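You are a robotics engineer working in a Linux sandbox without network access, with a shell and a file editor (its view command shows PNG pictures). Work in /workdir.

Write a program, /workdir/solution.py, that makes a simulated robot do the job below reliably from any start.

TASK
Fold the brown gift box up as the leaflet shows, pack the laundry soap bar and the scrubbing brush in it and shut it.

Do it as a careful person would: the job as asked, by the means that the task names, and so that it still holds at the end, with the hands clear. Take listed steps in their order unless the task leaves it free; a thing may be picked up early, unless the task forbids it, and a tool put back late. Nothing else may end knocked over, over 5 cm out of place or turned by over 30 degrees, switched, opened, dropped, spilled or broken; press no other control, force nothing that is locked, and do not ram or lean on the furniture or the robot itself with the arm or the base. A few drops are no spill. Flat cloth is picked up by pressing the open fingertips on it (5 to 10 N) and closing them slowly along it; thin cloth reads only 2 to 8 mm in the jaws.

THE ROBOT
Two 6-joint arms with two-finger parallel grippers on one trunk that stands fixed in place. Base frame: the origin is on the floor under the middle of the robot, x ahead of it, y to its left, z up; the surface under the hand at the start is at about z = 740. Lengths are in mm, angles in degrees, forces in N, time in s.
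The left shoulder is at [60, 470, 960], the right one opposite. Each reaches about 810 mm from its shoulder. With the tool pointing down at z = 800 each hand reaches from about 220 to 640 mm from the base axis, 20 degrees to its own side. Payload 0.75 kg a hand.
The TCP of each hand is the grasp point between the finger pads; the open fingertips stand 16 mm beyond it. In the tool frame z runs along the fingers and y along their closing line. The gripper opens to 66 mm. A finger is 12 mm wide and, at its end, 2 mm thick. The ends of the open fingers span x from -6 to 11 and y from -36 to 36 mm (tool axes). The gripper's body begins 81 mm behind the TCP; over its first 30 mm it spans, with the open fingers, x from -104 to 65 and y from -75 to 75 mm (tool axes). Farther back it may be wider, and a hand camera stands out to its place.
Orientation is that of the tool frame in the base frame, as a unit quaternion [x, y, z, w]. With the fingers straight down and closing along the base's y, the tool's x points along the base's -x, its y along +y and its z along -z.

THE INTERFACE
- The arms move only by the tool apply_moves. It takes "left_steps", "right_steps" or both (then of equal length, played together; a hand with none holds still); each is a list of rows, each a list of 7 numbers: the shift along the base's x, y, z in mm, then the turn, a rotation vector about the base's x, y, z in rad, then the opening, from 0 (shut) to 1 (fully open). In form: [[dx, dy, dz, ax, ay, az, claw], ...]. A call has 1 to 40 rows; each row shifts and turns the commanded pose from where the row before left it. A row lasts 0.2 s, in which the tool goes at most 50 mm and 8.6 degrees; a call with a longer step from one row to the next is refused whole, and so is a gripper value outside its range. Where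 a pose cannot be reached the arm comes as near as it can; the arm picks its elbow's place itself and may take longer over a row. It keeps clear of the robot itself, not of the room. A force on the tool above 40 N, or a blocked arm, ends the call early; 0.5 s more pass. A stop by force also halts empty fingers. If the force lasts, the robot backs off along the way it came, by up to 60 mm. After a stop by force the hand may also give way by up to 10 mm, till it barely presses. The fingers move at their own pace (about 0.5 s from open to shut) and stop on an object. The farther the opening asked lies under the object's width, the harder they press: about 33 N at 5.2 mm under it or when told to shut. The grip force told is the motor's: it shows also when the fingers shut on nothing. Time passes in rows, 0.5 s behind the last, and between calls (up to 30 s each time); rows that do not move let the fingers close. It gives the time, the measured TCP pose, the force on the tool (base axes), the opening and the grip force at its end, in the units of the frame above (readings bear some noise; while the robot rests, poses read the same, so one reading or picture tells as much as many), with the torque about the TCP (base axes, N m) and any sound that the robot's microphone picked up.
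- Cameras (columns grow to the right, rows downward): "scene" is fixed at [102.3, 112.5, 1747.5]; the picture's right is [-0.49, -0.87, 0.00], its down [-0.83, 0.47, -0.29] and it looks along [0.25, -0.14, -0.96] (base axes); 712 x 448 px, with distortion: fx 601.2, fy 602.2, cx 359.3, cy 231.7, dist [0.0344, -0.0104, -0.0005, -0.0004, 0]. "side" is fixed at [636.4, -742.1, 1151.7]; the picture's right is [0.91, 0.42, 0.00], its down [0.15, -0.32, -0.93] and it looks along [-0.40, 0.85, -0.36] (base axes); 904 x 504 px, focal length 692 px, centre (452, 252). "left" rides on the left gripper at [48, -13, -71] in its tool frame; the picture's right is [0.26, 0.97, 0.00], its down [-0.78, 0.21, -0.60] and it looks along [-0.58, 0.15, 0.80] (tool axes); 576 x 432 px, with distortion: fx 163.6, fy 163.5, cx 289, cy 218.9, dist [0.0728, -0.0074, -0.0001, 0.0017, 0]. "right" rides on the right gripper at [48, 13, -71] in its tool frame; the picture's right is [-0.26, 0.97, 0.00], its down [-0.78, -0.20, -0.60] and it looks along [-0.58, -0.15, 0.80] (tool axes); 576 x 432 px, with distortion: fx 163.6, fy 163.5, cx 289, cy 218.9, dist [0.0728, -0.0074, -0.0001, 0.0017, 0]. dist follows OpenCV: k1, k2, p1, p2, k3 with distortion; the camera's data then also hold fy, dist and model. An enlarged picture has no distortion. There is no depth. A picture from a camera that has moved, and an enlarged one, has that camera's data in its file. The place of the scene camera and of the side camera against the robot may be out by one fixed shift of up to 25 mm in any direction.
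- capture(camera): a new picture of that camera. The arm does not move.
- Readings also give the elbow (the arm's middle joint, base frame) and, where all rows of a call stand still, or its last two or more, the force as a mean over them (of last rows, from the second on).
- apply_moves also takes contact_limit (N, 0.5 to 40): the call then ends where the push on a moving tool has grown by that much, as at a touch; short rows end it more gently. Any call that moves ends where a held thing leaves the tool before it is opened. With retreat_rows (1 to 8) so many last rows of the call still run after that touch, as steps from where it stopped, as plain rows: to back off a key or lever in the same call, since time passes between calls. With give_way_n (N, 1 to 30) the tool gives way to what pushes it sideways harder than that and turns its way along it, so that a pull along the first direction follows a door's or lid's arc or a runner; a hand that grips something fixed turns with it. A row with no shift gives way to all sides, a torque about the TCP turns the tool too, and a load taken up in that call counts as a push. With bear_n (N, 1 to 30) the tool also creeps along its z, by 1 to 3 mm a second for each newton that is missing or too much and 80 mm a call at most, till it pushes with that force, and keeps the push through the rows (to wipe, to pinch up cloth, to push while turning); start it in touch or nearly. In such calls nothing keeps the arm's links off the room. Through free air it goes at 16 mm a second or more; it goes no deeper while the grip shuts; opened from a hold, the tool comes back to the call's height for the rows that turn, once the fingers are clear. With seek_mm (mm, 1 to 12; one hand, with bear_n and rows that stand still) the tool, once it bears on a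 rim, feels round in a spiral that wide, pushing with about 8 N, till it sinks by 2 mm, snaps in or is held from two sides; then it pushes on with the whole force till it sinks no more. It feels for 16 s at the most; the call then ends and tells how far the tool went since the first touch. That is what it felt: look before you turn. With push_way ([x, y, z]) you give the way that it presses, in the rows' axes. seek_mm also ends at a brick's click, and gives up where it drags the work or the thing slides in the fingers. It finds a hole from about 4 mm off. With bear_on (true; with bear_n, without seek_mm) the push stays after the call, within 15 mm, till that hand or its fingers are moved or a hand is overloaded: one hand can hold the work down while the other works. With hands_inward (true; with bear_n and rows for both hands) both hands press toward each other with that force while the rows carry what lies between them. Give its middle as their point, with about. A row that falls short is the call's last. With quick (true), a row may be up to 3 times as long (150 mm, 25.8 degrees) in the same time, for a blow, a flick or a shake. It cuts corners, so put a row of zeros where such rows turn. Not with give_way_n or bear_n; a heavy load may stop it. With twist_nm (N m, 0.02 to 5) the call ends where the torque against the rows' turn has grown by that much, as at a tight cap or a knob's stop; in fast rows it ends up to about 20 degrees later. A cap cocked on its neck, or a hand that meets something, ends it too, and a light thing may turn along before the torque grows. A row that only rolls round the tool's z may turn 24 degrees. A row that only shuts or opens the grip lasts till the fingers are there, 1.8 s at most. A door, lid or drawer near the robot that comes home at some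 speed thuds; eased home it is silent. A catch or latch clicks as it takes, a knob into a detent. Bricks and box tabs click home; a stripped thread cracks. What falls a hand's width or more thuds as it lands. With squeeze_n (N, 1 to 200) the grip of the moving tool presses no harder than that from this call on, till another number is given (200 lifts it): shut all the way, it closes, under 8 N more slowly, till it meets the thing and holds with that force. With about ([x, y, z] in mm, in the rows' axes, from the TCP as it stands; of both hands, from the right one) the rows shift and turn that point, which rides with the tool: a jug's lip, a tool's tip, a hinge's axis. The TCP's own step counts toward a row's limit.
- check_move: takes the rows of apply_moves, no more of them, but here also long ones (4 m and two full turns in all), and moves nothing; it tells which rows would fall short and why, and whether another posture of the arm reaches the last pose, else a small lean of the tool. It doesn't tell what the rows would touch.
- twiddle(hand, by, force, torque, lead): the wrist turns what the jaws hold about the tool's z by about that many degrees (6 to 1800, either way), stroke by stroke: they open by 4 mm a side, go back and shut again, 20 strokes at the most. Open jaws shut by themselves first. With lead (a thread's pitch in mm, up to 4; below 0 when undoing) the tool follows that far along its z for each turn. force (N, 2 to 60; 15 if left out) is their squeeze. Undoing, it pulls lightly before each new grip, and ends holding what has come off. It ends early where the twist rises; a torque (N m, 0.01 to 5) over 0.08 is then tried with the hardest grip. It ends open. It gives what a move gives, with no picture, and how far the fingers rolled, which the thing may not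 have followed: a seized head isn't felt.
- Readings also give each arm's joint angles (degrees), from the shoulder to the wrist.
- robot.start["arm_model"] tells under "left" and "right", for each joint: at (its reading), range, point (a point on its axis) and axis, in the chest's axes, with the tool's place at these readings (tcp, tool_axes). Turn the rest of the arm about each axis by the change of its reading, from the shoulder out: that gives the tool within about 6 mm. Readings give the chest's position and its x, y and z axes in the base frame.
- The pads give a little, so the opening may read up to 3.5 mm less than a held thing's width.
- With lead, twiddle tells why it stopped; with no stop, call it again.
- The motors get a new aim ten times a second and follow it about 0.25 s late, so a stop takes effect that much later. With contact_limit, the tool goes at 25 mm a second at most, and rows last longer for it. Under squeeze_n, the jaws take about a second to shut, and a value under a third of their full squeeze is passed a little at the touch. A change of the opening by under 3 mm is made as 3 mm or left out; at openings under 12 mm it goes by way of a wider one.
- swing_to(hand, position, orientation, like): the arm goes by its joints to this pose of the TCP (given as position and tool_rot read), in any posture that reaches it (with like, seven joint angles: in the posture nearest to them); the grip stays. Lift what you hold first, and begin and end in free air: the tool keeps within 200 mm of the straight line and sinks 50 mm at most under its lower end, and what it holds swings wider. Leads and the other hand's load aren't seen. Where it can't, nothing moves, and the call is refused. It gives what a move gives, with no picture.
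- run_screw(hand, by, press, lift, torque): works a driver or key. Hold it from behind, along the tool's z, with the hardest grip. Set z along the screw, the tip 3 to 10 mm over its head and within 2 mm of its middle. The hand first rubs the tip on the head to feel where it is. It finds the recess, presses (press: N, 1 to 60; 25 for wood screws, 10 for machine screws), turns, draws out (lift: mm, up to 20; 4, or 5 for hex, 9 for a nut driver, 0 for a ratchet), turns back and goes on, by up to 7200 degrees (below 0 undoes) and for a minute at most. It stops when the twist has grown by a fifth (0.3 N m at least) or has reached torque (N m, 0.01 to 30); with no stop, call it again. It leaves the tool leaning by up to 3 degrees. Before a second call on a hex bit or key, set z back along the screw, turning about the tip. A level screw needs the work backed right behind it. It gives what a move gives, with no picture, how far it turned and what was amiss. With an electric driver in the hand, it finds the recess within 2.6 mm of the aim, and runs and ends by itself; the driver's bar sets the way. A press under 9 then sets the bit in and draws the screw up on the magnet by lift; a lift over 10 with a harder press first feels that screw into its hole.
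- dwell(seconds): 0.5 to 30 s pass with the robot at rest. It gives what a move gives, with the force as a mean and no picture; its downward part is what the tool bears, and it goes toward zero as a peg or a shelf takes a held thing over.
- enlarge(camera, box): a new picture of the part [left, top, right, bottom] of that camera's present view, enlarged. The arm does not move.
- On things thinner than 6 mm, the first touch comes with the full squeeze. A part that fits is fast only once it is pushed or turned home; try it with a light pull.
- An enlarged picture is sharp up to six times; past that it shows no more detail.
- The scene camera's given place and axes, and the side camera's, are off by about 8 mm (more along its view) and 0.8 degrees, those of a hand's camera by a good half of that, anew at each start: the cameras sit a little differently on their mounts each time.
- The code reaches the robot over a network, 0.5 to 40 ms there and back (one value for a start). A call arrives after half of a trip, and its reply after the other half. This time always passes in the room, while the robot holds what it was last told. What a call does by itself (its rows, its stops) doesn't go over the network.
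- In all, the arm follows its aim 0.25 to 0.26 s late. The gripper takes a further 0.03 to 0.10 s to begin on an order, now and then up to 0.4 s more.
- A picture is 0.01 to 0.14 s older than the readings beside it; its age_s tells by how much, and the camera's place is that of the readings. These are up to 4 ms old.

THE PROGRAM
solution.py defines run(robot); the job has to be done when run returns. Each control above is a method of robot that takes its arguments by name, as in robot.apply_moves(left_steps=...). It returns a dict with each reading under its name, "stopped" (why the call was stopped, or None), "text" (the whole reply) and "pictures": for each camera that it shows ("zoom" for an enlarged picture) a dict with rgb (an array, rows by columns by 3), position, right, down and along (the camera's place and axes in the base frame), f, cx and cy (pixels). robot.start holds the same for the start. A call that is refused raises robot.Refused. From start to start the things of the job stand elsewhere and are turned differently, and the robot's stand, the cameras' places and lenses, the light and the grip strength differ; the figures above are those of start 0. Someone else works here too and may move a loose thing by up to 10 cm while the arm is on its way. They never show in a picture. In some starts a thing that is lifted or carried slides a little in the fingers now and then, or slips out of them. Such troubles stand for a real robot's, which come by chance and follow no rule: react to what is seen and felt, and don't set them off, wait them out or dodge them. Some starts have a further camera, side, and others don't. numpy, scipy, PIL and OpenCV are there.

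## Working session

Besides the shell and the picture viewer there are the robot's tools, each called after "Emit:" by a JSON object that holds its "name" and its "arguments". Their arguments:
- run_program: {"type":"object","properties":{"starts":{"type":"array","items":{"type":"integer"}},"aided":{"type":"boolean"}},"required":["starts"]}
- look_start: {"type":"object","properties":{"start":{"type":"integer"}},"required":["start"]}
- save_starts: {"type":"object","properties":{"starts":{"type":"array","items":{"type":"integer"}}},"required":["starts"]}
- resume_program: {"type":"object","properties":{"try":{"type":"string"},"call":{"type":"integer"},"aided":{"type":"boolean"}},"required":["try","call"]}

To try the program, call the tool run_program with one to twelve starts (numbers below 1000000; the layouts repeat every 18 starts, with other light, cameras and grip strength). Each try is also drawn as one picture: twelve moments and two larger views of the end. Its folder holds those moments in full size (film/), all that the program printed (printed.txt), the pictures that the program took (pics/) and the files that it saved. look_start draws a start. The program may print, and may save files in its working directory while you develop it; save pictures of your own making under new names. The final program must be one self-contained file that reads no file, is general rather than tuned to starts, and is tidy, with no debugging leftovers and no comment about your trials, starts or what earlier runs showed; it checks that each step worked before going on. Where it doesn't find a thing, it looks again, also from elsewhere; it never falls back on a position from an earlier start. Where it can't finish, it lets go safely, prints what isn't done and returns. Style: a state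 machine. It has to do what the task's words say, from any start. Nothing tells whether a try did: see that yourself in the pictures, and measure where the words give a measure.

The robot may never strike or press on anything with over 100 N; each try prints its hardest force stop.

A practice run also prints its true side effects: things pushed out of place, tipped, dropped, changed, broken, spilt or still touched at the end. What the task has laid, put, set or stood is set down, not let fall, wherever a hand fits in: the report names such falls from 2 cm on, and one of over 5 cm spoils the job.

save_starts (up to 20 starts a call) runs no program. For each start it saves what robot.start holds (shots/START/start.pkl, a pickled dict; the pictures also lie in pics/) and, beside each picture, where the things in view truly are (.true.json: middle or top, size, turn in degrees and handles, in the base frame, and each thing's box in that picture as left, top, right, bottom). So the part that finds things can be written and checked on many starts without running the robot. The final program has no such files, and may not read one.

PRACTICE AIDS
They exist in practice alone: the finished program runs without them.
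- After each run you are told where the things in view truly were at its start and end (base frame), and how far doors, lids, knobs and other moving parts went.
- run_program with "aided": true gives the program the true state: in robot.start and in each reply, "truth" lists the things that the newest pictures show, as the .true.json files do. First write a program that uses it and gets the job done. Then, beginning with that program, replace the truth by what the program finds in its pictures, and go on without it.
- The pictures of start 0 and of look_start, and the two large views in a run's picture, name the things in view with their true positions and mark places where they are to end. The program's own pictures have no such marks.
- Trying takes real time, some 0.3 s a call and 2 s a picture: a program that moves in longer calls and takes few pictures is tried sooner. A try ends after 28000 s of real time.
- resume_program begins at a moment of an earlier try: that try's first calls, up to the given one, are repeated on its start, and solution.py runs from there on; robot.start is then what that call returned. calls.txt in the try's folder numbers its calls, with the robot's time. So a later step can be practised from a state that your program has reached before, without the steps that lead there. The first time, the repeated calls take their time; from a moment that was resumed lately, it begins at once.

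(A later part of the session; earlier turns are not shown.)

```bash
cd /workdir && cat src/m3_plan.py src/m6_slide.py
```

```text
# ---------------------------------------------------------------- planning

SIZES = {"soap bar": np.array([105.0, 48.0, 28.0]), "brush": np.array([100.0, 44.0, 31.0])}
LEAFLET = np.array([(x, y, z) for x, z in ((0, 0), (90, 285)) for y in (-215, 215)], float)
LOW_JOINTS = np.array([-170.0, -95.0, 8.0, -160.0, 16.0, -162.0])
HIGH_JOINTS = np.array([170.0, 66.0, 165.0, 160.0, 120.0, 162.0])
LONGEST_STRETCH = 585.0
HOVER = 90.0
EASY, BEARABLE = 3.0, 4.0  # costs of plans
PARKED = {"left": np.array([12.0, -25.0, 115.0, 0.0, 80.0, 0.0]), "right": np.array([12.0, -25.0, 115.0, 0.0, 80.0, 0.0])}


@dataclass
class World:
    """What is known of the room. The x of `edge` and of `leaflet` points away from the robot."""
    box: Frame
    edge: Frame
    leaflet: Frame
    things: dict
    angles: dict

    def distance(self, points, skip=()):
        """Distance from points to the robot's platform and trunk, the leaflet and the loose things."""
        nearest = np.minimum(cuboid_distance(points, *PLATFORM), np.hypot(points[..., 0], points[..., 1]) - TRUNK_RADIUS)
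        local = self.leaflet.inverse()(points)
        nearest = np.minimum(nearest, np.maximum(0.3 * local[..., 2] - 0.95 * local[..., 0], abs(local[..., 1]) - 260))
        for name, frame in self.things.items():
            if name not in skip:
                size = SIZES[name]
                nearest = np.minimum(nearest, cuboid_distance(frame.inverse()(points), size * (-0.5, -0.5, 0),
                                                              size * (0.5, 0.5, 1)))
        return nearest


@dataclass
class Way:
    """One way in which a hand may do its part of a step, as key poses in the box frame."""
    cost: float
    keys: list
    style: object = None


class Choice:
    """Ways with equally many key poses, less those that would run into the table or the box."""

    def __init__(self, ways, stages, touched=()):
        tcp = np.array([[key.tcp for key in way.keys] for way in ways])
        rot = np.array([[key.rot for key in way.keys] for way in ways])
        width = np.array([[key.width for key in way.keys] for way in ways])
        balls = hand_balls(tcp, rot, width)
        fingers, body = balls[..., :FINGER_COUNT, :], balls[..., FINGER_COUNT:, :]
        room = (body[..., 2] - HAND_RADII[FINGER_COUNT:]).min((1, 2)) - 8
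        for key, angles in stages:
            room = np.minimum(room, (box_distance(body[:, key], angles) - HAND_RADII[FINGER_COUNT:]).min(1) - 8)
            room = np.minimum(room, (box_distance(fingers[:, key], angles, touched) - HAND_RADII[:FINGER_COUNT]).min(1))
        keep = np.flatnonzero(room > 0)
        self.ways = [ways[i] for i in keep]
        self.tcp, self.rot, self.width = tcp[keep], rot[keep], width[keep]
        self.cost = np.array([way.cost for way in self.ways]) + np.maximum(0, 1 - room[keep] / 6)

    def within_reach(self, hand, world, touched=()):
        """The numbers of the ways that this arm can go, with their costs and the arm's spheres."""
        tcp, rot = world.box(self.tcp), world.box.rot @ self.rot
        q, stretch, _, _ = arm_inverse(hand, tcp, rot)
        slack = np.minimum(q - LOW_JOINTS, HIGH_JOINTS - q).min((1, 2))
        stretch = stretch.max(1)
        smooth = abs(np.diff(q, axis=1)).max((1, 2)) < 120
        found = np.flatnonzero((slack > 0) & (stretch < LONGEST_STRETCH) & smooth)
        balls = arm_balls(hand, tcp[found], rot[found], self.width[found])
        room = (world.distance(balls, touched) - ARM_RADII).min((1, 2))
        cost = (self.cost[found] + np.maximum(0, 1 - slack[found] / 15) + np.maximum(0, stretch[found] - 545) / 40
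                + np.maximum(0, 1 - room / 30))
        free = room > 8
        return found[free], cost[free], balls[free]


@functools.cache
def tool_turns(leans, azimuths, rolls):
    """Orientations of the tool that point down, upright or leaning, each with its lean."""
    return [(lean, tool_axes(turn(Z, azimuth) @ (sind(lean), 0, -cosd(lean)), Y) @ turn(Z, roll))
            for lean in leans for azimuth in range(0, 360, azimuths if lean else 360) for roll in range(0, 360, rolls)]


def anchor_ways(spots, leans=(0, 15, 28, 40), azimuths=30, rolls=45):
    """Shut fingers that press on one of these spots."""
    return [Way((lean / 35) ** 2, [tip_at(spot + Z * (HOVER - 20), rot), tip_at(spot, rot)], spot)
            for spot in spots for lean, rot in tool_turns(leans, azimuths, rolls)]


@dataclass
class Plan:
    """Which hand works in which way, and how the other one holds the box meanwhile."""
    cost: float
    hand: str
    way: Way
    anchor: Way = None


def best_plan(step, world, enough=0.0):
    """The cheapest plan for a step, or the first whose cost is low enough, or None."""
    best = None
    for hand in HANDS:
        numbers, costs, balls = step.work.within_reach(hand, world, step.touched)
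        if len(numbers) and step.anchors:
            holds, hold_costs, hold_balls = step.anchors.within_reach(OTHER[hand], world, step.touched)
            spots = np.array([step.anchors.ways[i].style for i in holds]).reshape(-1, 3)
            hold_costs = hold_costs + np.where(world.edge.inverse()(world.box(spots))[:, 0] > 25, 0, np.inf)
        for i in np.argsort(costs)[:12]:
            way = step.work.ways[numbers[i]]
            bound = best.cost if best else 12.0
            if costs[i] >= bound or not step.allows(hand, way, world):
                continue
            if not step.anchors:
                best = Plan(costs[i], hand, way)
                continue
            totals = costs[i] + hold_costs + step.anchor_cost(way, spots)
            order = np.argsort(totals)
            for first in range(0, len(order), 60):
                some = order[first:first + 60]
                if totals[some[0]] >= bound:
                    break
                gaps = arm_gap(balls[i, :step.shared], hold_balls[some]).min(1)
                paid = np.where(gaps > 12, totals[some] + np.maximum(0, 45 - gaps) / 15, np.inf)
                if paid.min() < bound:
                    bound = paid.min()
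                    best = Plan(bound, hand, way, step.anchors.ways[holds[some[paid.argmin()]]])
            if best and best.cost <= enough:
                return best
    return best


def plan_cost(step, world):
    plan = best_plan(step, world, enough=1.2)
    return max(1.0, plan.cost) if plan and plan.cost < BEARABLE else 2 * BEARABLE


def joint_line(hand, start, end, count):
    """Poses along a straight line between two sets of joint angles and openings."""
    return [posed(hand, q) for q in np.linspace(start, end, count)]


def find_route(world, starts, goals, busy):
    """Pairs of postures through which both arms get from their starts to their goals without touching anything."""
    stops = {}
    for hand in HANDS:
        raised = [pose.shifted(Z * 110) for pose in (starts[hand], goals[hand])]
        stops[hand] = [posture(hand, starts[hand]), posture(hand, goals[hand]), np.append(PARKED[hand], goals[hand].width)]
        stops[hand] += [posture(hand, pose) for pose in raised if arm_inverse(hand, pose.tcp, pose.rot)[1] < 600]
        if hand == busy:
            del stops[hand][2:]

    @functools.cache
    def sweep(hand, a, b):
        poses = joint_line(hand, stops[hand][a], stops[hand][b], 16)
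        balls = np.array([arm_balls(hand, pose.tcp, pose.rot, pose.width) for pose in poses])
        room = np.minimum(world.distance(balls), box_distance(world.box.inverse()(balls), world.angles))
        return balls, (np.minimum(room, balls[..., 2] - TABLE_Z) - ARM_RADII).min(1)

    def is_free(here, there):
        (left, left_room), (right, right_room) = (sweep(hand, a, b) for hand, a, b in zip(HANDS, here, there))
        between = np.array([arm_gap(one, other[None])[0] for one, other in zip(left, right)])
        return all(room.min() > min(30, room[0] - 4, room[-1] - 4) and room[1:-1].min() > min(8, room[0] - 4)
                   for room in (left_room, right_room, between))

    def duration(here, there):
        return 15 + max(abs(stops[hand][a] - stops[hand][b])[:6].max() for hand, a, b in zip(HANDS, here, there))

    pairs = list(itertools.product(*(range(len(stops[hand])) for hand in HANDS)))
    queue, reached = [(0.0, [(0, 0)])], set()
    while queue:
        time, route = heapq.heappop(queue)
        if route[-1] in reached or (len(route) > 1 and not is_free(*route[-2:])):
            continue
        if route[-1] == (1, 1):
            return [{hand: stops[hand][i] for hand, i in zip(HANDS, pair)} for pair in route]
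        reached.add(route[-1])
        for pair in pairs:
            heapq.heappush(queue, (time + duration(route[-1], pair), route + [pair]))
    raise Trouble("no free way for the arms")


def travel(rig, world, goals, busy=None):
    """Takes the hands through free air to their goals. A hand without one comes back if it makes way; a busy one stays."""
    starts = {hand: rig.pose(hand) if hand == busy else rig.aim[hand] for hand in HANDS}
    route = find_route(world, starts, {**starts, **goals}, busy)
    paths = {hand: [] for hand in HANDS if hand != busy}
    for here, there in zip(route, route[1:]):
        count = 1
        for hand in paths:
            poses = joint_line(hand, here[hand], there[hand], 9)
            for a, b in zip(poses, poses[1:]):
                spin = np.degrees(np.linalg.norm(to_rotvec(b.rot @ a.rot.T)))
                count = max(count, 8 * np.linalg.norm(b.tcp - a.tcp) / 42, 8 * spin / 7.8)
        for hand in paths:
            paths[hand] += joint_line(hand, here[hand], there[hand], int(count) + 2)[1:]
    rig.move(paths, step=49.0, angle=8.5)


# ---------------------------------------------------------------- sliding the box about

class Slide:
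    """Slides the blank over the table under two pressing fingertips."""
    PRESS = 14.0
    DRAG = 0.5

    def __init__(self, angles):
        spots = lying(grid((-55, 0, 55), (-165, -105, -45, 45, 105, 170, 245)) + grid((-120, 120), (-45, 45)), angles)
        ways = [way for way in anchor_ways(spots, (0, 15, 28), 60, 90)]
        self.holds = Choice(ways, [(1, angles)])

    def grips(self, world, places):
        """A way for each hand to press on the blank at all of these places, or None."""
        options = {}
        for hand in HANDS:
            cost, balls = np.zeros(len(self.holds.ways)), []
            for place in places:
                there = replace(world, box=on_table(place))
                numbers, costs, spheres = self.holds.within_reach(hand, there)
                on_top = there.edge.inverse()(there.box(self.holds.tcp[numbers, 1]))[:, 0] > 30
                paid = np.full(len(cost), np.inf)
                paid[numbers[on_top]] = costs[on_top]
                cost += paid / len(places)
                balls.append(dict(zip(numbers, spheres)))
            kept = {}
            for i in np.argsort(cost)[:np.isfinite(cost).sum()]:
                kept.setdefault(tuple(self.holds.ways[i].style), []).append(i)
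            options[hand] = [(cost[i], self.holds.ways[i], [at[i] for at in balls]) for some in kept.values() for i in some[:6]]
        pairs = [(a[0] + b[0] + (220 / span) ** 2, a, b) for a, b in itertools.product(*options.values())
                 if (span := np.linalg.norm(a[1].style - b[1].style)) > 135]
        for _, a, b in sorted(pairs, key=lambda pair: pair[0])[:400]:
            if all(arm_gap(one, other).min() > 25 for one, other in zip(a[2], b[2])):
                return {"left": a[1], "right": b[1]}
        return None

    def plan(self, world, goal):
        """The grips and the place to which they get the blank: the goal or part of the way."""
        for share in (1, 0.7, 0.45, 0.25):
            places = line_of_places(world.box.flat(), goal, 13)[:int(12 * share) + 1]
            grips = self.grips(world, [places[0], places[len(places) // 2], places[-1]])
            if grips:
                return grips, places[-1]
        raise Trouble("no hold from which to slide the box")

    def perform(self, job, grips, goal):
        rig, start = job.rig, job.world.box.flat()
        for hand in HANDS:
            rig.press_on(hand, grips[hand].keys[1].seen_from(job.world.box), -self.PRESS * Z)
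        holds = {hand: rig.pose(hand).opened(0).seen_from(on_table(start).inverse()) for hand in HANDS}
        way = max(np.linalg.norm(on_table(goal)(hold.tcp) - on_table(start)(hold.tcp)) for hold in holds.values())
        places = line_of_places(start, goal, int(way / 22) + 2)
        extra = {hand: -self.PRESS * Z for hand in HANDS}
        for before, place in zip([*places[:-1], places[-2]], [*places[1:], places[-1]]):
            poses = {hand: holds[hand].seen_from(on_table(place)) for hand in HANDS}
            drag = {hand: capped(poses[hand].tcp - on_table(before)(holds[hand].tcp), self.DRAG * self.PRESS) for hand in HANDS}
            rig.move({hand: [rig.sprung(hand, poses[hand], extra[hand] + drag[hand])] for hand in HANDS}, step=8, angle=3)
            for hand in HANDS:
                level = poses[hand].shifted(Z * (rig.pose(hand).tcp - poses[hand].tcp)[2])
                sideways = capped((extra[hand] + 0.4 * rig.lag_force(hand, level)) * (1, 1, 0), 6)
                extra[hand] = sideways + Z * (extra[hand][2] - 0.5 * (self.PRESS + rig.effort(hand)[2]))
            job.note_slide(place, poses)
        here = {hand: rig.pose(hand).opened(0) for hand in HANDS}
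        rig.move({hand: [here[hand], here[hand].shifted(Z * 20)] for hand in HANDS}, step=8)
        rig.move({hand: [here[hand].shifted(Z * (HOVER - 20))] for hand in HANDS}, step=25)


def line_of_places(start, goal, count):
    return start + np.outer(np.linspace(0, 1, count), [*(goal - start)[:2], wrap(goal[2] - start[2])])


def rim_points(angles):
    """Points along the edges of all panels, in the box frame."""
    points = []
    for name, frame in panel_frames(angles).items():
        corners = np.pad(PANELS[name].outline, ((0, 0), (0, 1)))
        for a, b in zip(corners, np.roll(corners, 1, 0)):
            points.extend(frame(np.linspace(a, b, int(np.linalg.norm(b - a) / 40) + 1, endpoint=False)))
    return np.array(points)


def room_at(world, rim, places):
    """How much room the box has round it at each of these places, and before it would tip off the table."""
    c, s = cosd(places[:, 2:]), sind(places[:, 2:])
    points = np.vstack([rim, rim.mean(0)])
    points = np.stack([places[:, :1] + c * points[:, 0] - s * points[:, 1], places[:, 1:2] + s * points[:, 0] + c * points[:, 1],
                       TABLE_Z + points[:, 2] + 0 * c], -1)
    middles = np.stack([points[:, -1], np.pad(places[:, :2], ((0, 0), (0, 1)))], 1)
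    return np.minimum(world.distance(points).min(1), world.edge.inverse()(middles)[..., 0].min(1) - 45)


def choose_place(world, now, later):
    """The place to slide the box to, so that one of the steps `now` and as many as may be of `later` can be done."""
    here, rim = world.box.flat(), rim_points(world.angles)
    least = min(12.0, room_at(world, rim, here[None])[0] - 1)

    def burden(place, bound):
        there = replace(world, box=on_table(place))
        total = np.hypot(*(place - here)[:2]) / 200 + abs(wrap(place[2] - here[2])) / 60
        if total > bound or room_at(world, rim, place[None])[0] < 20:
            return np.inf
        if not any(plan_cost(step, there) < EASY for step in now):
            return np.inf
        if room_at(world, rim, line_of_places(here, place, 16)).min() < least:
            return np.inf
        for step, weight in later:
            if total < bound:
                total += weight * plan_cost(step, there)
        return total

    best, bound = None, np.inf
    coarse = np.array(list(itertools.product(range(300, 620, 45), range(-300, 301, 60), range(0, 360, 18))), float)
    coarse = coarse[np.argsort(np.hypot(*(coarse - here).T[:2]) / 200 + abs(wrap(coarse[:, 2] - here[2])) / 60)]
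    nudges = np.array(list(itertools.product((-22, 0, 22), (-30, 0, 30), (-9, 0, 9))), float)
    for places in (coarse[room_at(world, rim, coarse) > 20], here + 2 * nudges, None):
        for place in best + nudges if places is None and best is not None else () if places is None else places:
            total = burden(place, bound)
            if total < bound:
                best, bound = place, total
    if best is None:
        raise Trouble("no place on the table suits the next step")
    return best
```

```bash
cd /workdir && cat src/m5_skills.py
```

```text
# ---------------------------------------------------------------- the steps of folding

ANCHOR_PRESS = 22.0
SIDEWAYS = (-34, -22, -10, 0, 10, 22, 34)


@dataclass
class Hinge:
    """A crease that lies on the table, with the length of board beyond it."""
    out: np.ndarray
    at: float
    length: float

    @property
    def along(self):
        return np.cross(Z, self.out)

    @property
    def axis(self):
        return np.cross(self.out, Z)

    def radial(self, angle):
        return self.out * cosd(angle) + Z * sind(angle)

    def point(self, angle, radius, offset):
        return self.out * self.at + self.along * offset + Z * BOARD / 2 + self.radial(angle) * radius

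    def facing(self, finger, lean, sideways):
        """The tool's orientation with that finger's pad facing the crease, leaning back from it and sideways."""
        return turn(self.out, sideways) @ tool_axes(-self.out * sind(lean) - Z * cosd(lean), self.out * finger)


def hinge_of(name):
    return Hinge(PANELS[name].out, PANELS[name].at, PANELS[name].length)


def edge_of(name, angles):
    """The middle of a panel's outer edge."""
    panel = PANELS[name]
    return panel_frames(angles)[name](panel.out * (panel.at + panel.length))


def grid(xs, ys):
    return [np.array([x, y, BOARD]) for x in xs for y in ys]


class Step:
    """Something that one hand does to the box, mostly while the other hand pins the blank to the table."""
    touched = ()
    anchors = None
    shared = None
    push = 5.0
    result = {}

    def allows(self, hand, way, world):
        return True

    def anchor_cost(self, way, spots):
        """An anchor off the line of the push lets the blank swing round."""
        torque = self.push * abs(spots @ self.hinge.along - way.style.offset) / 1000
        return np.where(torque < 0.75, (torque / 0.45) ** 2, np.inf)

    def pin(self, job, plan, preload):
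        """Presses the other hand's shut fingers on the blank, braced against the coming push. Returns the box's place."""
        hand, box = OTHER[plan.hand], job.world.box
        job.rig.press_on(hand, plan.anchor.keys[-1].seen_from(box), box.rot @ preload - ANCHOR_PRESS * Z)
        return job.glance([plan.hand], slid=3.0)

    def unpin(self, job, plan):
        job.rig.lift_off(OTHER[plan.hand], HOVER - 20)


@dataclass
class Grip:
    """How the working finger stands to a crease."""
    finger: int
    offset: float
    rot: np.ndarray
    lean: float = 0.0
    top: float = 0.0


class Nick(Step):
    """Bends a flat panel for the first time, so that its edge stays off the table.

    One finger presses on the board behind the crease, the other pinches the panel's edge, and the hand tips over.
    """
    BEND = 33.0
    FIRST_LEAN = 6.0
    PRESS = 27.0
    SQUEEZE = 14.0

    def __init__(self, name, angles, offsets):
        self.name, self.hinge, self.touched = name, hinge_of(name), [name, PANELS[name].parent]
        self.result = {name: 12.0}
        hinge, ways = self.hinge, []
        for offset, finger, sideways in itertools.product(offsets, (1, -1), SIDEWAYS):
            grip = Grip(finger, offset, hinge.facing(finger, self.FIRST_LEAN, sideways))
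            landed = tip_at(hinge.point(0, (hinge.length + JAW) / 2 + 0.7, offset) - Z * BOARD / 2, grip.rot, JAW, finger)
            level = swung(landed, finger, hinge.axis, self.FIRST_LEAN - 2.5)
            bent = [swung(level, -finger, hinge.axis, a) for a in (self.BEND / 2, self.BEND)]
            ways.append(Way((sideways / 22) ** 2 + abs(offset) / 200, [landed.shifted(Z * HOVER), landed, *bent], grip))
        self.work = Choice(ways, [(1, angles), (3, {**angles, name: self.BEND})], self.touched)

    def allows(self, hand, way, world):
        return world.edge.inverse()(world.box(way.keys[1].tip(way.style.finger)))[0] > 15

    def perform(self, job, plan):
        rig, hand, finger = job.rig, plan.hand, plan.way.style.finger
        box = job.world.box
        axis, inward = box.rot @ self.hinge.axis, -box.rot @ self.hinge.out
        landing = plan.way.keys[1].seen_from(box)
        for _ in range(3):
            rig.press_on(hand, landing, -20 * Z)
            self.level(job, plan, axis)
            rig.push(hand, inward * 4)
            rig.go(hand, rig.aim[hand].opened(0), stuck=True, squeeze_n=self.SQUEEZE)
            pinch = rig.pose(hand)
            job.note(f"pinched {pinch.width:.1f}")
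            if not self.hinge.length - 20 < pinch.width < self.hinge.length - 1:
                break
            # The inner finger stands on the panel itself; the outer one has found the edge.
            self.let_go(rig, hand, finger)
            landing = tip_at(pinch.tip(finger) - inward * 3.5, turn(axis, -2) @ pinch.rot, JAW, finger)
        else:
            raise Trouble(f"no pinch across the crease of the {self.name}")
        for bend in (6, 7, 7, 7, 6):
            if rig.pose(hand).width < self.hinge.length - 8:
                break
            pinch = swung(rig.aim[hand].opened(rig.pose(hand).width), -finger, axis, bend)
            rig.go(hand, rig.sprung(hand, pinch, -0.6 * Z * (self.PRESS + rig.effort(hand)[2])).opened(0), angle=2.5, stuck=True)
            job.note(f"bent {rig.pose(hand).width:.1f}")
        self.let_go(rig, hand, finger)
        rig.go(hand, rig.aim[hand].shifted(Z * 45), step=25)

    def let_go(self, rig, hand, finger):
        """Eases the grip and the press, and opens fully only when the inner finger is off the board."""
        here = rig.pose(hand)
        eased = tip_at(here.tip(-finger), here.rot, min(JAW, here.width + 5), -finger)
        rig.go(hand, eased, eased.shifted(Z * 12), step=14, squeeze_n=200)
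        rig.go(hand, tip_at(here.tip(-finger) + Z * 14, here.rot, JAW, -finger))

    def level(self, job, plan, axis):
        """Tips the pressing hand until the inner finger bears the load and the outer one just clears the table."""
        rig, hand, finger = job.rig, plan.hand, plan.way.style.finger
        floor = None
        for _ in range(18):
            press = -rig.effort(hand)[2]
            balance = np.clip(rig.moment(hand) @ axis / max(press, 10) / (JAW / 2000), -1, 1)
            outer = rig.pose(hand).tip(finger)[2]
            if balance > -0.25:
                floor = outer
            job.note(f"level out {outer:.2f} bal {balance:.2f}")
            if floor is None:
                stride = -1.2
            elif balance > -0.65:
                stride = 1.2 if balance > 0.5 else 0.5
            elif outer - floor > 0.6:
                stride = 0.2 - (outer - floor)
            else:
                return
            tipped = swung(rig.aim[hand], finger * balance, axis, stride)
            rig.go(hand, rig.sprung(hand, tipped, Z * 0.5 * (press - self.PRESS)), stuck=True)
        raise Trouble("the fingers did not come level")


class Fold(Step):
    """Gets a finger under a panel's raised edge and bends it over, so far that it stands when it has sprung back."""
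    OPENING = 30.0
    TOE_IN = 6.0
    DEPTH = 11.0
    push = 7.0

    def __init__(self, name, angles, offsets, spots, top=165.0, press=29.0):
        self.name, self.top, self.press = name, top, press
        self.result = {name: 0.57 * top - 7.5}
        self.result.update({ear: -35.0 for ear in EARS if PANELS[ear].parent == name})
        self.hinge, self.touched = self.crease(angles)
        self.start = np.clip(np.degrees(np.arcsin(self.edge_height(angles) / self.hinge.length)), 4, 70)
        bends, ways = np.linspace(45, top, 4), []
        for offset, finger, lean, sideways in itertools.product(offsets, (1, -1), (16, 24, 32), SIDEWAYS):
            grip = Grip(finger, offset, self.hinge.facing(finger, lean, sideways), lean)
            outside = self.on_arc(grip, self.start).shifted(self.hinge.out * 20)
            keys = [outside.shifted(Z * HOVER), outside, *(self.on_arc(grip, a) for a in bends)]
            ways.append(Way((sideways / 34) ** 2 + ((lean - 24) / 14) ** 2, keys, grip))
        stages = [{**angles, name: a} for a in bends]
        self.work = Choice(ways, [(1, angles), *enumerate(stages, 2)], self.touched)
        self.anchors = Choice(anchor_ways(lying(spots, angles)), [(1, stage) for stage in stages[1:]])

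    def crease(self, angles):
        return hinge_of(self.name), [self.name]

    def edge_height(self, angles):
        return min(edge_of(self.name, angles)[2], self.hinge.length)

    def on_arc(self, grip, angle):
        """While the panel is low its edge rests on the pad; then the fingertip bears on its face."""
        slope = max(90 - grip.lean - self.TOE_IN, angle)
        edge = self.hinge.point(angle, self.hinge.length, grip.offset)
        depth = min(self.DEPTH, (edge[2] - 4) / sind(slope)) if angle < 90 else self.DEPTH
        return tip_at(edge - self.hinge.radial(slope) * depth, grip.rot, self.OPENING, grip.finger)

    def force_at(self, angle):
        """Across the panel to bend it, and toward the crease to keep the hold while the panel is low."""
        return self.hinge.radial(angle + 90) * 300 / self.hinge.length - self.hinge.radial(angle) * np.interp(angle, (15, 80), (7, 0))

    def sweep(self, job, plan, angles):
        box = job.world.box
        path = [(self.on_arc(plan.way.style, a).seen_from(box), box.rot @ self.force_at(a)) for a in angles]
        job.rig.follow(plan.hand, path, most=6, note=job.note)

    def perform(self, job, plan):
        rig, hand = job.rig, plan.hand
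        box = self.pin(job, plan, self.hinge.out * 4)
        rig.go(hand, plan.way.keys[1].seen_from(box), step=25)
        rig.go(hand, self.on_arc(plan.way.style, self.start).shifted(self.hinge.out * 11).seen_from(box))
        rig.settle(hand, within=1.2)
        rig.go(hand, self.on_arc(plan.way.style, self.start).shifted(-self.hinge.out * 2).seen_from(box), step=7)
        reach = min(self.top, 150)
        self.sweep(job, plan, [self.start + 4, *np.linspace(self.start + 16, reach, int((reach - self.start) / 26) + 2)])
        if self.press:
            for share in (0.6, 0.85, 1, 1):
                rig.hold_force(hand, box.rot @ self.hinge.radial(self.top + 85) * self.press * share, tries=1)
                job.note("press")
        back = [self.on_arc(plan.way.style, a).seen_from(box) for a in np.linspace(reach, self.result[self.name] - 9, 4)]
        rig.go(hand, *back, back[-1].shifted(Z * 45 + box.rot @ self.hinge.out * 15), step=20)
        self.unpin(job, plan)


class StandSide(Fold):
    """Pushes a side upright again. Tucking its ears leaves it leaning outward."""
    push = 3.0

    def __init__(self, name, angles, spots):
        super().__init__(name, angles, (-30, 0, 30), spots, top=94.0, press=0.0)
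        self.result = {name: 85.0}


class RaiseFront(Fold):
    """Lifts the front wall, with the wall top and the inner wall on it, until it stands against the sides."""

    def __init__(self, angles):
        spots = grid((-55, -25, 0, 25, 55), (-10, 20, 45))
        super().__init__("front wall", angles, (-20, 0, 20), spots, top=92.0, press=0.0)

    def crease(self, angles):
        reach = np.linalg.norm(edge_of("inner wall", angles)[1:] + (76.5, 0))
        return Hinge(-Y, 76.5, reach), ROLL

    def edge_height(self, angles):
        return min(edge_of("inner wall", angles)[2], self.hinge.length)


@functools.cache
def ear_frame(name, angle, side_angle):
    return panel_frames({PANELS[name].parent: side_angle, name: angle})[name]


class TuckEar(Step):
    """Sweeps an ear round until it nearly lies against its side, so that it stays turned in.

    A push on the ear's top edge tips the side over, so the finger leans such that its tip pushes, low down.
    """
    RADIUS = 45.0
    HEIGHT = 18.0
    TOP = 55.8
    LAST = 172.0

    def __init__(self, name, angles):
        side = PANELS[name].parent
        self.name, self.touched, self.result = name, [name, side], {name: 88.0, side: 72.0}
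        self.up, self.away, self.side_angle = PANELS[side].out, PANELS[name].out, angles[side]
        self.start, ways = angles[name] - 17, []
        normals = np.array([ear_frame(name, a, 88.0).rot[:, 2] for a in (5, 55)])
        inside = ear_frame(name, min(0, angles[name]), self.side_angle).inverse()
        for (lean, rot), finger in itertools.product(tool_turns((10, 19, 28), 30, 20), (1, -1)):
            low = (FINGER_EDGES * (1, finger, 1) @ rot.T @ normals.T).max() < 0.04 or self.start > 30
            for tilt in (0, 20, 36) if low and finger * rot[:, 1] @ normals[0] < -0.6 else ():
                grip = Grip(finger, 0.0, rot, tilt)
                first, *rest = (self.on_arc(grip, a) for a in (self.start, 45, 90, 130, self.LAST))
                if min(inside(first.tip(-finger) - rot[:, 2] * above)[2] for above in (0, 38)) > 12:
                    cost = (lean / 26) ** 2 + tilt / 90 + (70 - self.yielded(grip)) / 20
                    ways.append(Way(cost, [first.shifted(Z * 75), first, *rest], grip))
        self.work = Choice(ways, [(key, {**angles, side: 80}) for key in range(1, 6)], self.touched)
        spots = lying(grid(-self.up[0] * np.array([0, 25, 50]), (-105, -50, -25, 0, 25, 50, 105)), angles)
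        self.anchors = Choice(anchor_ways(spots), [(1, angles), (1, {**angles, name: 90})])

    def tool_at(self, grip, angle):
        """The hand leans outward at first, and may tilt inward as the ear comes round."""
        return turn(np.cross(self.up, Z), np.interp(angle, (60, 150), (0, grip.lean))) @ grip.rot

    def yielded(self, grip):
        """The angle to which the side gives way in the end, until only the fingertip bears on the ear."""
        edges = FINGER_EDGES * (1, grip.finger, 1) @ self.tool_at(grip, self.LAST).T
        return float(np.clip(np.round(np.degrees(np.arctan2(edges[:, 2], edges @ self.up)).min() - 2), 48, 68))

    def frame(self, grip, angle):
        side_angle = np.interp(angle, (0, 70, 110, 150), (self.side_angle, 89, 84, self.yielded(grip)))
        return ear_frame(self.name, angle, side_angle)

    def on_arc(self, grip, angle):
        """The pose in which the finger just touches the ear at this angle."""
        frame, tool, height = self.frame(grip, angle), self.tool_at(grip, angle), self.HEIGHT
        rot = (frame.rot.T @ tool) * (1, grip.finger, 1)
        tips, edges = FINGER_CORNERS @ rot.T, FINGER_EDGES @ rot.T
        tops = tips + edges * ((self.TOP - height - tips @ self.up) / (edges @ self.up))[:, None]
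        tip = self.up * (91.5 + height) + self.away * (73.2 + self.RADIUS) - Z * max(tips[:, 2].max(), tops[:, 2].max())
        return tip_at(frame(tip), tool, np.interp(angle, (0, 60, 115, 150), (JAW, 40, 36, 14)), grip.finger)

    def anchor_cost(self, way, spots):
        return (np.linalg.norm(spots - self.up * 91.5 - self.away * 73.2, axis=1) / 220) ** 2 + (abs(spots[:, 1]) > 76)

    def perform(self, job, plan):
        rig, hand, grip = job.rig, plan.hand, plan.way.style
        box = self.pin(job, plan, np.zeros(3))
        rig.go(hand, plan.way.keys[1].seen_from(box), step=25)
        rig.settle(hand, within=3, tries=1)
        angles = np.linspace(self.start, self.LAST, int((self.LAST - self.start) / 28) + 2)[1:]
        path = [(self.on_arc(grip, a).seen_from(box), box.rot @ self.frame(grip, a).rot[:, 2] * 3) for a in (*angles, self.LAST)]
        rig.follow(hand, path, most=4, note=job.note)
        back = [self.on_arc(grip, a).seen_from(box) for a in (140, 115, 95)]
        rig.go(hand, *back, back[-1].shifted(Z * 65), step=20)
        self.unpin(job, plan)


class RollOver(Step):
    """Rolls the inner wall over the front ears and pinches it to the front wall, low down, till its tabs catch."""
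    # The inner wall's direction; the leading fingertip's y and z, the tool's lean and opening; the push along y and z.
    PATH = np.array([(20, -135, 80, 25, 30, 1, 0), (60, -110, 95, 25, 30, 3, 0), (90, -80, 100, 25, 30, 4, 0),
                     (110, -62, 98, 22, 34, 4, -1), (130, -45, 89, 15, 42, 2, -3), (160, -33, 76, 8, 52, 0, -4),
                     (180, -27, 60, 3, 60, 0, -6), (195, -27, 47, 0, 60, -1, -6), (210, -30, 35, 0, 58, -3, -5),
                     (225, -37, 25, 0, 50, -4, -4), (240, -46, 17, 0, 42, -5, -2), (252, -54, 14, 0, 34, -6, 0)], float)
    touched = [*ROLL, *EARS[:2]]
    push = 8.0
    result = {"front wall": 90.0, "wall top": 75.0, "inner wall": 105.0, "tabs": 0}

    def __init__(self, angles):
        self.name, self.hinge = "inner wall", hinge_of("front wall")
        direction = sum(angles[name] for name in ROLL)
        self.path = self.PATH[min(max(np.searchsorted(self.PATH[:, 0], direction - 28) - 1, 0), 6):].copy()
        leaning = self.hinge.length * (self.hinge.radial(min(angles["front wall"], 90)) - Z)
        self.path[:, 1:3] += np.outer(np.interp(self.path[:, 0] - self.path[0, 0], (25, 70), (1, 0)), leaning[1:])
        ways, rows = [], [0, 2, len(self.path) // 2, -3, -1]
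        for offset, finger, sideways in itertools.product((-45, -22, 0, 22, 45), (1, -1), SIDEWAYS[1:-1]):
            grip = Grip(finger, offset, None, sideways)
            keys = [self.at(grip, *self.path[row, 1:5]) for row in rows]
            ways.append(Way((sideways / 22) ** 2 + abs(offset) / 100, [keys[0].shifted(Z * 65), *keys], grip))
        rolled = {**angles, **self.result}
        self.work = Choice(ways, [(1, angles), (4, rolled), (5, rolled)], self.touched)
        upright = {**angles, "front wall": 90.0}
        self.anchors = Choice(anchor_ways(lying(grid((-55, -25, 0, 25, 55), (20, 45, 100, 120)), angles)), [(1, upright), (1, rolled)])

    def at(self, grip, y, z, lean, width):
        return tip_at(np.array([grip.offset, y, z]), self.hinge.facing(grip.finger, lean, grip.lean), width, -grip.finger)

    def anchor_cost(self, way, spots):
        return super().anchor_cost(way, spots) + 0.7 * (spots[:, 1] > 76)

    def perform(self, job, plan):
        rig, hand, grip = job.rig, plan.hand, plan.way.style
        box = self.pin(job, plan, -Y * 3)
        rig.go(hand, plan.way.keys[1].seen_from(box), step=25)
        rig.settle(hand, within=3, tries=1)
        path = [(self.at(grip, *row[1:5]).seen_from(box), box.rot @ (0, *row[5:])) for row in self.path[1:]]
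        rig.follow(hand, path, most=6, note=job.note)
        rig.go(hand, rig.sprung(hand, self.at(grip, -60, 14, 0, 18).seen_from(box), box.rot @ (0, -4, 2)).opened(0), step=12)
        for force in ((-7, 5), (-3, 2), (-11, 6), (-4, 2), (-13, 7)):
            rig.hold_force(hand, box.rot @ (0, *force), tries=1, within=0)
            job.note(f"pinch {rig.pose(hand).width:.1f}")
            if rig.pose(hand).width < 10:
                break
        for force in ((3, -6), (-4, -7), (0, -7)):
            rig.hold_force(hand, box.rot @ (0, *force), tries=1, within=0)
            job.note("down")
        here = rig.pose(hand)
        rig.go(hand, *[rig.aim[hand].opened(here.width + 5)] * 2, stuck=True)
        job.note("eased")
        wide = tip_at(here.tip(grip.finger) + box.rot @ (0, -9, 3), here.rot, 60, grip.finger)
        rig.go(hand, here.opened(24), wide, wide.shifted(Z * 85), step=16)
        self.unpin(job, plan)


RIDGE = np.array([0.0, -72.0, 60.5])


def ridge_ways(leans, most_across):
    """Shut fingers that press on the top of the front wall, with their breadth across it."""
    ways = anchor_ways([RIDGE + X * x for x in (-55, -28, 0, 28, 55)], leans, 30, 30)
    return [way for way in ways if abs(way.keys[1].rot[1, 0]) > 0.55 and abs(way.keys[1].rot[1, 2]) < sind(most_across)]


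class PressTabs(Step):
    """Presses the rolled wall down and rocks it a little, so that its tabs click into their slots."""
    name = "tabs"
    touched = [*ROLL, *EARS[:2]]
    result = {"tabs": 1}

    def __init__(self, angles):
        self.work = Choice(ridge_ways((0, 14, 27), 15), [(1, angles)], self.touched)

    def perform(self, job, plan):
        rig, hand, box = job.rig, plan.hand, job.world.box
        rig.press_on(hand, plan.way.keys[1].seen_from(box), -25 * Z)
        for push in (-5, 10, -10, 10, -5):
            rig.push(hand, box.rot @ Y * push)
        job.note("rocked")
        rig.lift_off(hand, 60)
        if "click" not in rig.heard:
            raise Trouble("the tabs did not click")
        job.expect(dict.fromkeys(ROLL, 90.0))


class RaiseBack(Step):
    """Takes the standing flap between the fingers, and draws the lid and the back wall up by it."""
    name = "back wall"
    touched = ["lid flap"]
    REST = 48.0

    def __init__(self, angles):
        self.angles, self.result, ways = angles, {"back wall": self.REST, "lid": 0.0, "lid flap": 86.0}, []
        self.hinge, self.start = hinge_of("back wall"), max(0.0, angles["back wall"])
        for offset, finger, sideways, top in itertools.product((-40, 0, 40), (1, -1), SIDEWAYS, (86, 68)):
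            grip = Grip(finger, offset, None, sideways, top)
            keys = [self.at(grip, a) for a in np.linspace(self.start, top, 4)]
            hover = keys[0].shifted(-keys[0].rot[:, 2] * 70)
            ways.append(Way((sideways / 26) ** 2 + (86 - top) / 15, [hover.opened(44), keys[0].opened(44), *keys[1:]], grip))
        stages = [self.stage(a) for a in np.linspace(self.start, 86, 4)]
        self.work = Choice(ways, [(1, angles)], self.touched)
        self.anchors = Choice(anchor_ways(grid((-45, -20, 0, 20, 45), (-25, 0, 25))), [(key, stage) for stage in stages for key in (0, 1)])

    def stage(self, angle):
        """The hand cannot lean as far as the flap would turn, so the flap opens a little on the way."""
        lean = np.interp(angle, (0, 45, 86), (self.angles["lid flap"] - 90, 30, 38))
        return {**self.angles, "back wall": angle, "lid": 0.0, "lid flap": 90 + lean - angle}

    def at(self, grip, angle):
        flap = panel_frames(self.stage(angle))["lid flap"]
        rot = flap.rot @ turn(Z, grip.lean) @ tool_axes(-Y, Z * grip.finger)
        return tip_at(flap((grip.offset, PANELS["lid flap"].at + 24, BOARD / 2)), rot)

    def anchor_cost(self, way, spots):
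        return (25 - spots[:, 1]) / 70 + abs(spots[:, 0]) / 150

    def perform(self, job, plan):
        rig, hand, grip = job.rig, plan.hand, plan.way.style
        box = self.pin(job, plan, np.zeros(3))
        rig.go(hand, plan.way.keys[1].seen_from(box), step=25)
        rig.settle(hand, within=2, tries=1)
        rig.go(hand, *[rig.aim[hand].opened(0)] * 4)
        job.note(f"gripped {rig.pose(hand).width:.1f}")
        for part in (np.linspace(self.start, grip.top, 10)[1:], np.linspace(grip.top, self.REST, 5)[1:]):
            rig.go(hand, *(self.at(grip, a).seen_from(box) for a in part), step=20)
            job.note(f"raised {rig.pose(hand).width:.1f}")
        here = rig.aim[hand].opened(40)
        rig.go(hand, here, here, here.shifted(-here.rot[:, 2] * 55), step=20)
        self.unpin(job, plan)


class ShutLid(Step):
    """Brings the lid over with one finger, while the finger next to it keeps the flap turned in till it is inside the wall."""
    name = "lid"
    touched = ["lid", "lid flap"]
    result = {"back wall": 90.0, "lid": 90.0, "lid flap": 92.0}
    shared = 5
    UNPINNED, ENTERED = 138.0, 168.0

    def __init__(self, angles):
        self.angles, self.hinge, ways = angles, hinge_of("back wall"), []
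        self.start = angles["back wall"] + angles["lid"]
        turns = [*np.linspace(self.start, max(self.UNPINNED, self.start), 4)[1:], self.ENTERED, 180.0]
        for offset, finger, lean, sideways in itertools.product((-35, 0, 35), (1, -1), (10, 25), SIDEWAYS[1:-1]):
            grip = Grip(finger, offset, None, sideways, lean)
            outside = self.at(grip, self.start).shifted(-self.hinge.radial(self.start + 90) * 14)
            keys = [outside.shifted(-outside.rot[:, 2] * 60), outside, *(self.at(grip, a) for a in turns)]
            ways.append(Way((sideways / 22) ** 2 + abs(offset) / 100 + (25 - lean) / 30, keys, grip))
        self.work = Choice(ways, [(1, angles), *enumerate(map(self.stage, turns[:-1]), 2)], self.touched)
        self.anchors = Choice(ridge_ways((14, 27, 40), 42), [(key, self.stage(self.UNPINNED)) for key in (0, 1)], [*ROLL, *EARS[:2]])

    def stage(self, direction):
        """The creases when the lid points this way: the back wall comes upright before the lid bends much."""
        back = min(90.0, direction - max(self.angles["lid"], np.interp(direction - self.start, (0, 15), (0, 9))))
        flap = np.interp(direction, (125, 150, self.ENTERED, 180), (self.angles["lid flap"], 116, 116, 92))
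        return {**self.angles, "back wall": back, "lid": direction - back, "lid flap": flap}

    def at(self, grip, direction):
        """The rear finger bears on the lid's edge, later on its face; the front finger comes to bear on the flap."""
        frames = panel_frames(self.stage(direction))
        lean = np.interp(direction, (60, 135, 158, self.ENTERED, 174), (grip.top, 0, -20, -22, 0))
        rot = self.hinge.facing(grip.finger, lean, grip.lean)
        corner = frames["lid"]((grip.offset, PANELS["lid flap"].at, 0))
        tip = corner - self.hinge.radial(max(84 - lean, direction)) * np.interp(direction, (70, 125, 158), (14, 28, 42))
        across, flap = -rot[:, 1] * grip.finger, frames["lid flap"]
        width = (flap((0, 300, 0)) - tip) @ flap.rot[:, 2] / min(across @ flap.rot[:, 2], -0.1)
        return tip_at(tip, rot, np.interp(direction, (125, 145, self.ENTERED, 174), (JAW, width, width, JAW)).clip(0, JAW), grip.finger)

    def anchor_cost(self, way, spots):
        return (abs(spots[:, 0] + way.style.offset) / 90) ** 2

    def perform(self, job, plan):
        rig, hand, other, grip = job.rig, plan.hand, OTHER[plan.hand], plan.way.style
        rig.press_on(other, plan.anchor.keys[1].seen_from(job.world.box), -17 * Z)
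        box = job.glance([hand], slid=3.0)
        rig.go(hand, plan.way.keys[1].seen_from(box), step=25)
        rig.settle(hand, within=3, tries=1)
        for part in np.array_split(np.arange(self.start, self.UNPINNED + 1, 8), 3):
            rig.go(hand, *(self.at(grip, a).seen_from(box) for a in part), step=20)
            job.note("over")
        rig.lift_off(other, 30)
        travel(rig, job.world, {other: job.parked(other)}, busy=hand)
        job.note("free"); job.mark()
        path = [(self.at(grip, a).seen_from(box), -Z * 3) for a in (146, 153, 158, 161, 164, self.ENTERED, 174, 180)]
        rig.follow(hand, path, most=3, note=job.note)
        for f in (12, 20, 26):
            rig.hold_force(hand, -Z * f, tries=1); job.note("press")
        rig.lift_off(hand, 70)


def lying(spots, angles):
    """Those spots that lie well within a panel that is flat on the table."""
    frames = panel_frames(angles)
    flat = [PANELS[name].outline for name, frame in frames.items() if frame.rot[2, 2] > cosd(4)]
    return [spot for spot in spots if any(cuboid_distance(spot[:2], o.min(0), o.max(0)) < -8 for o in flat)]
```

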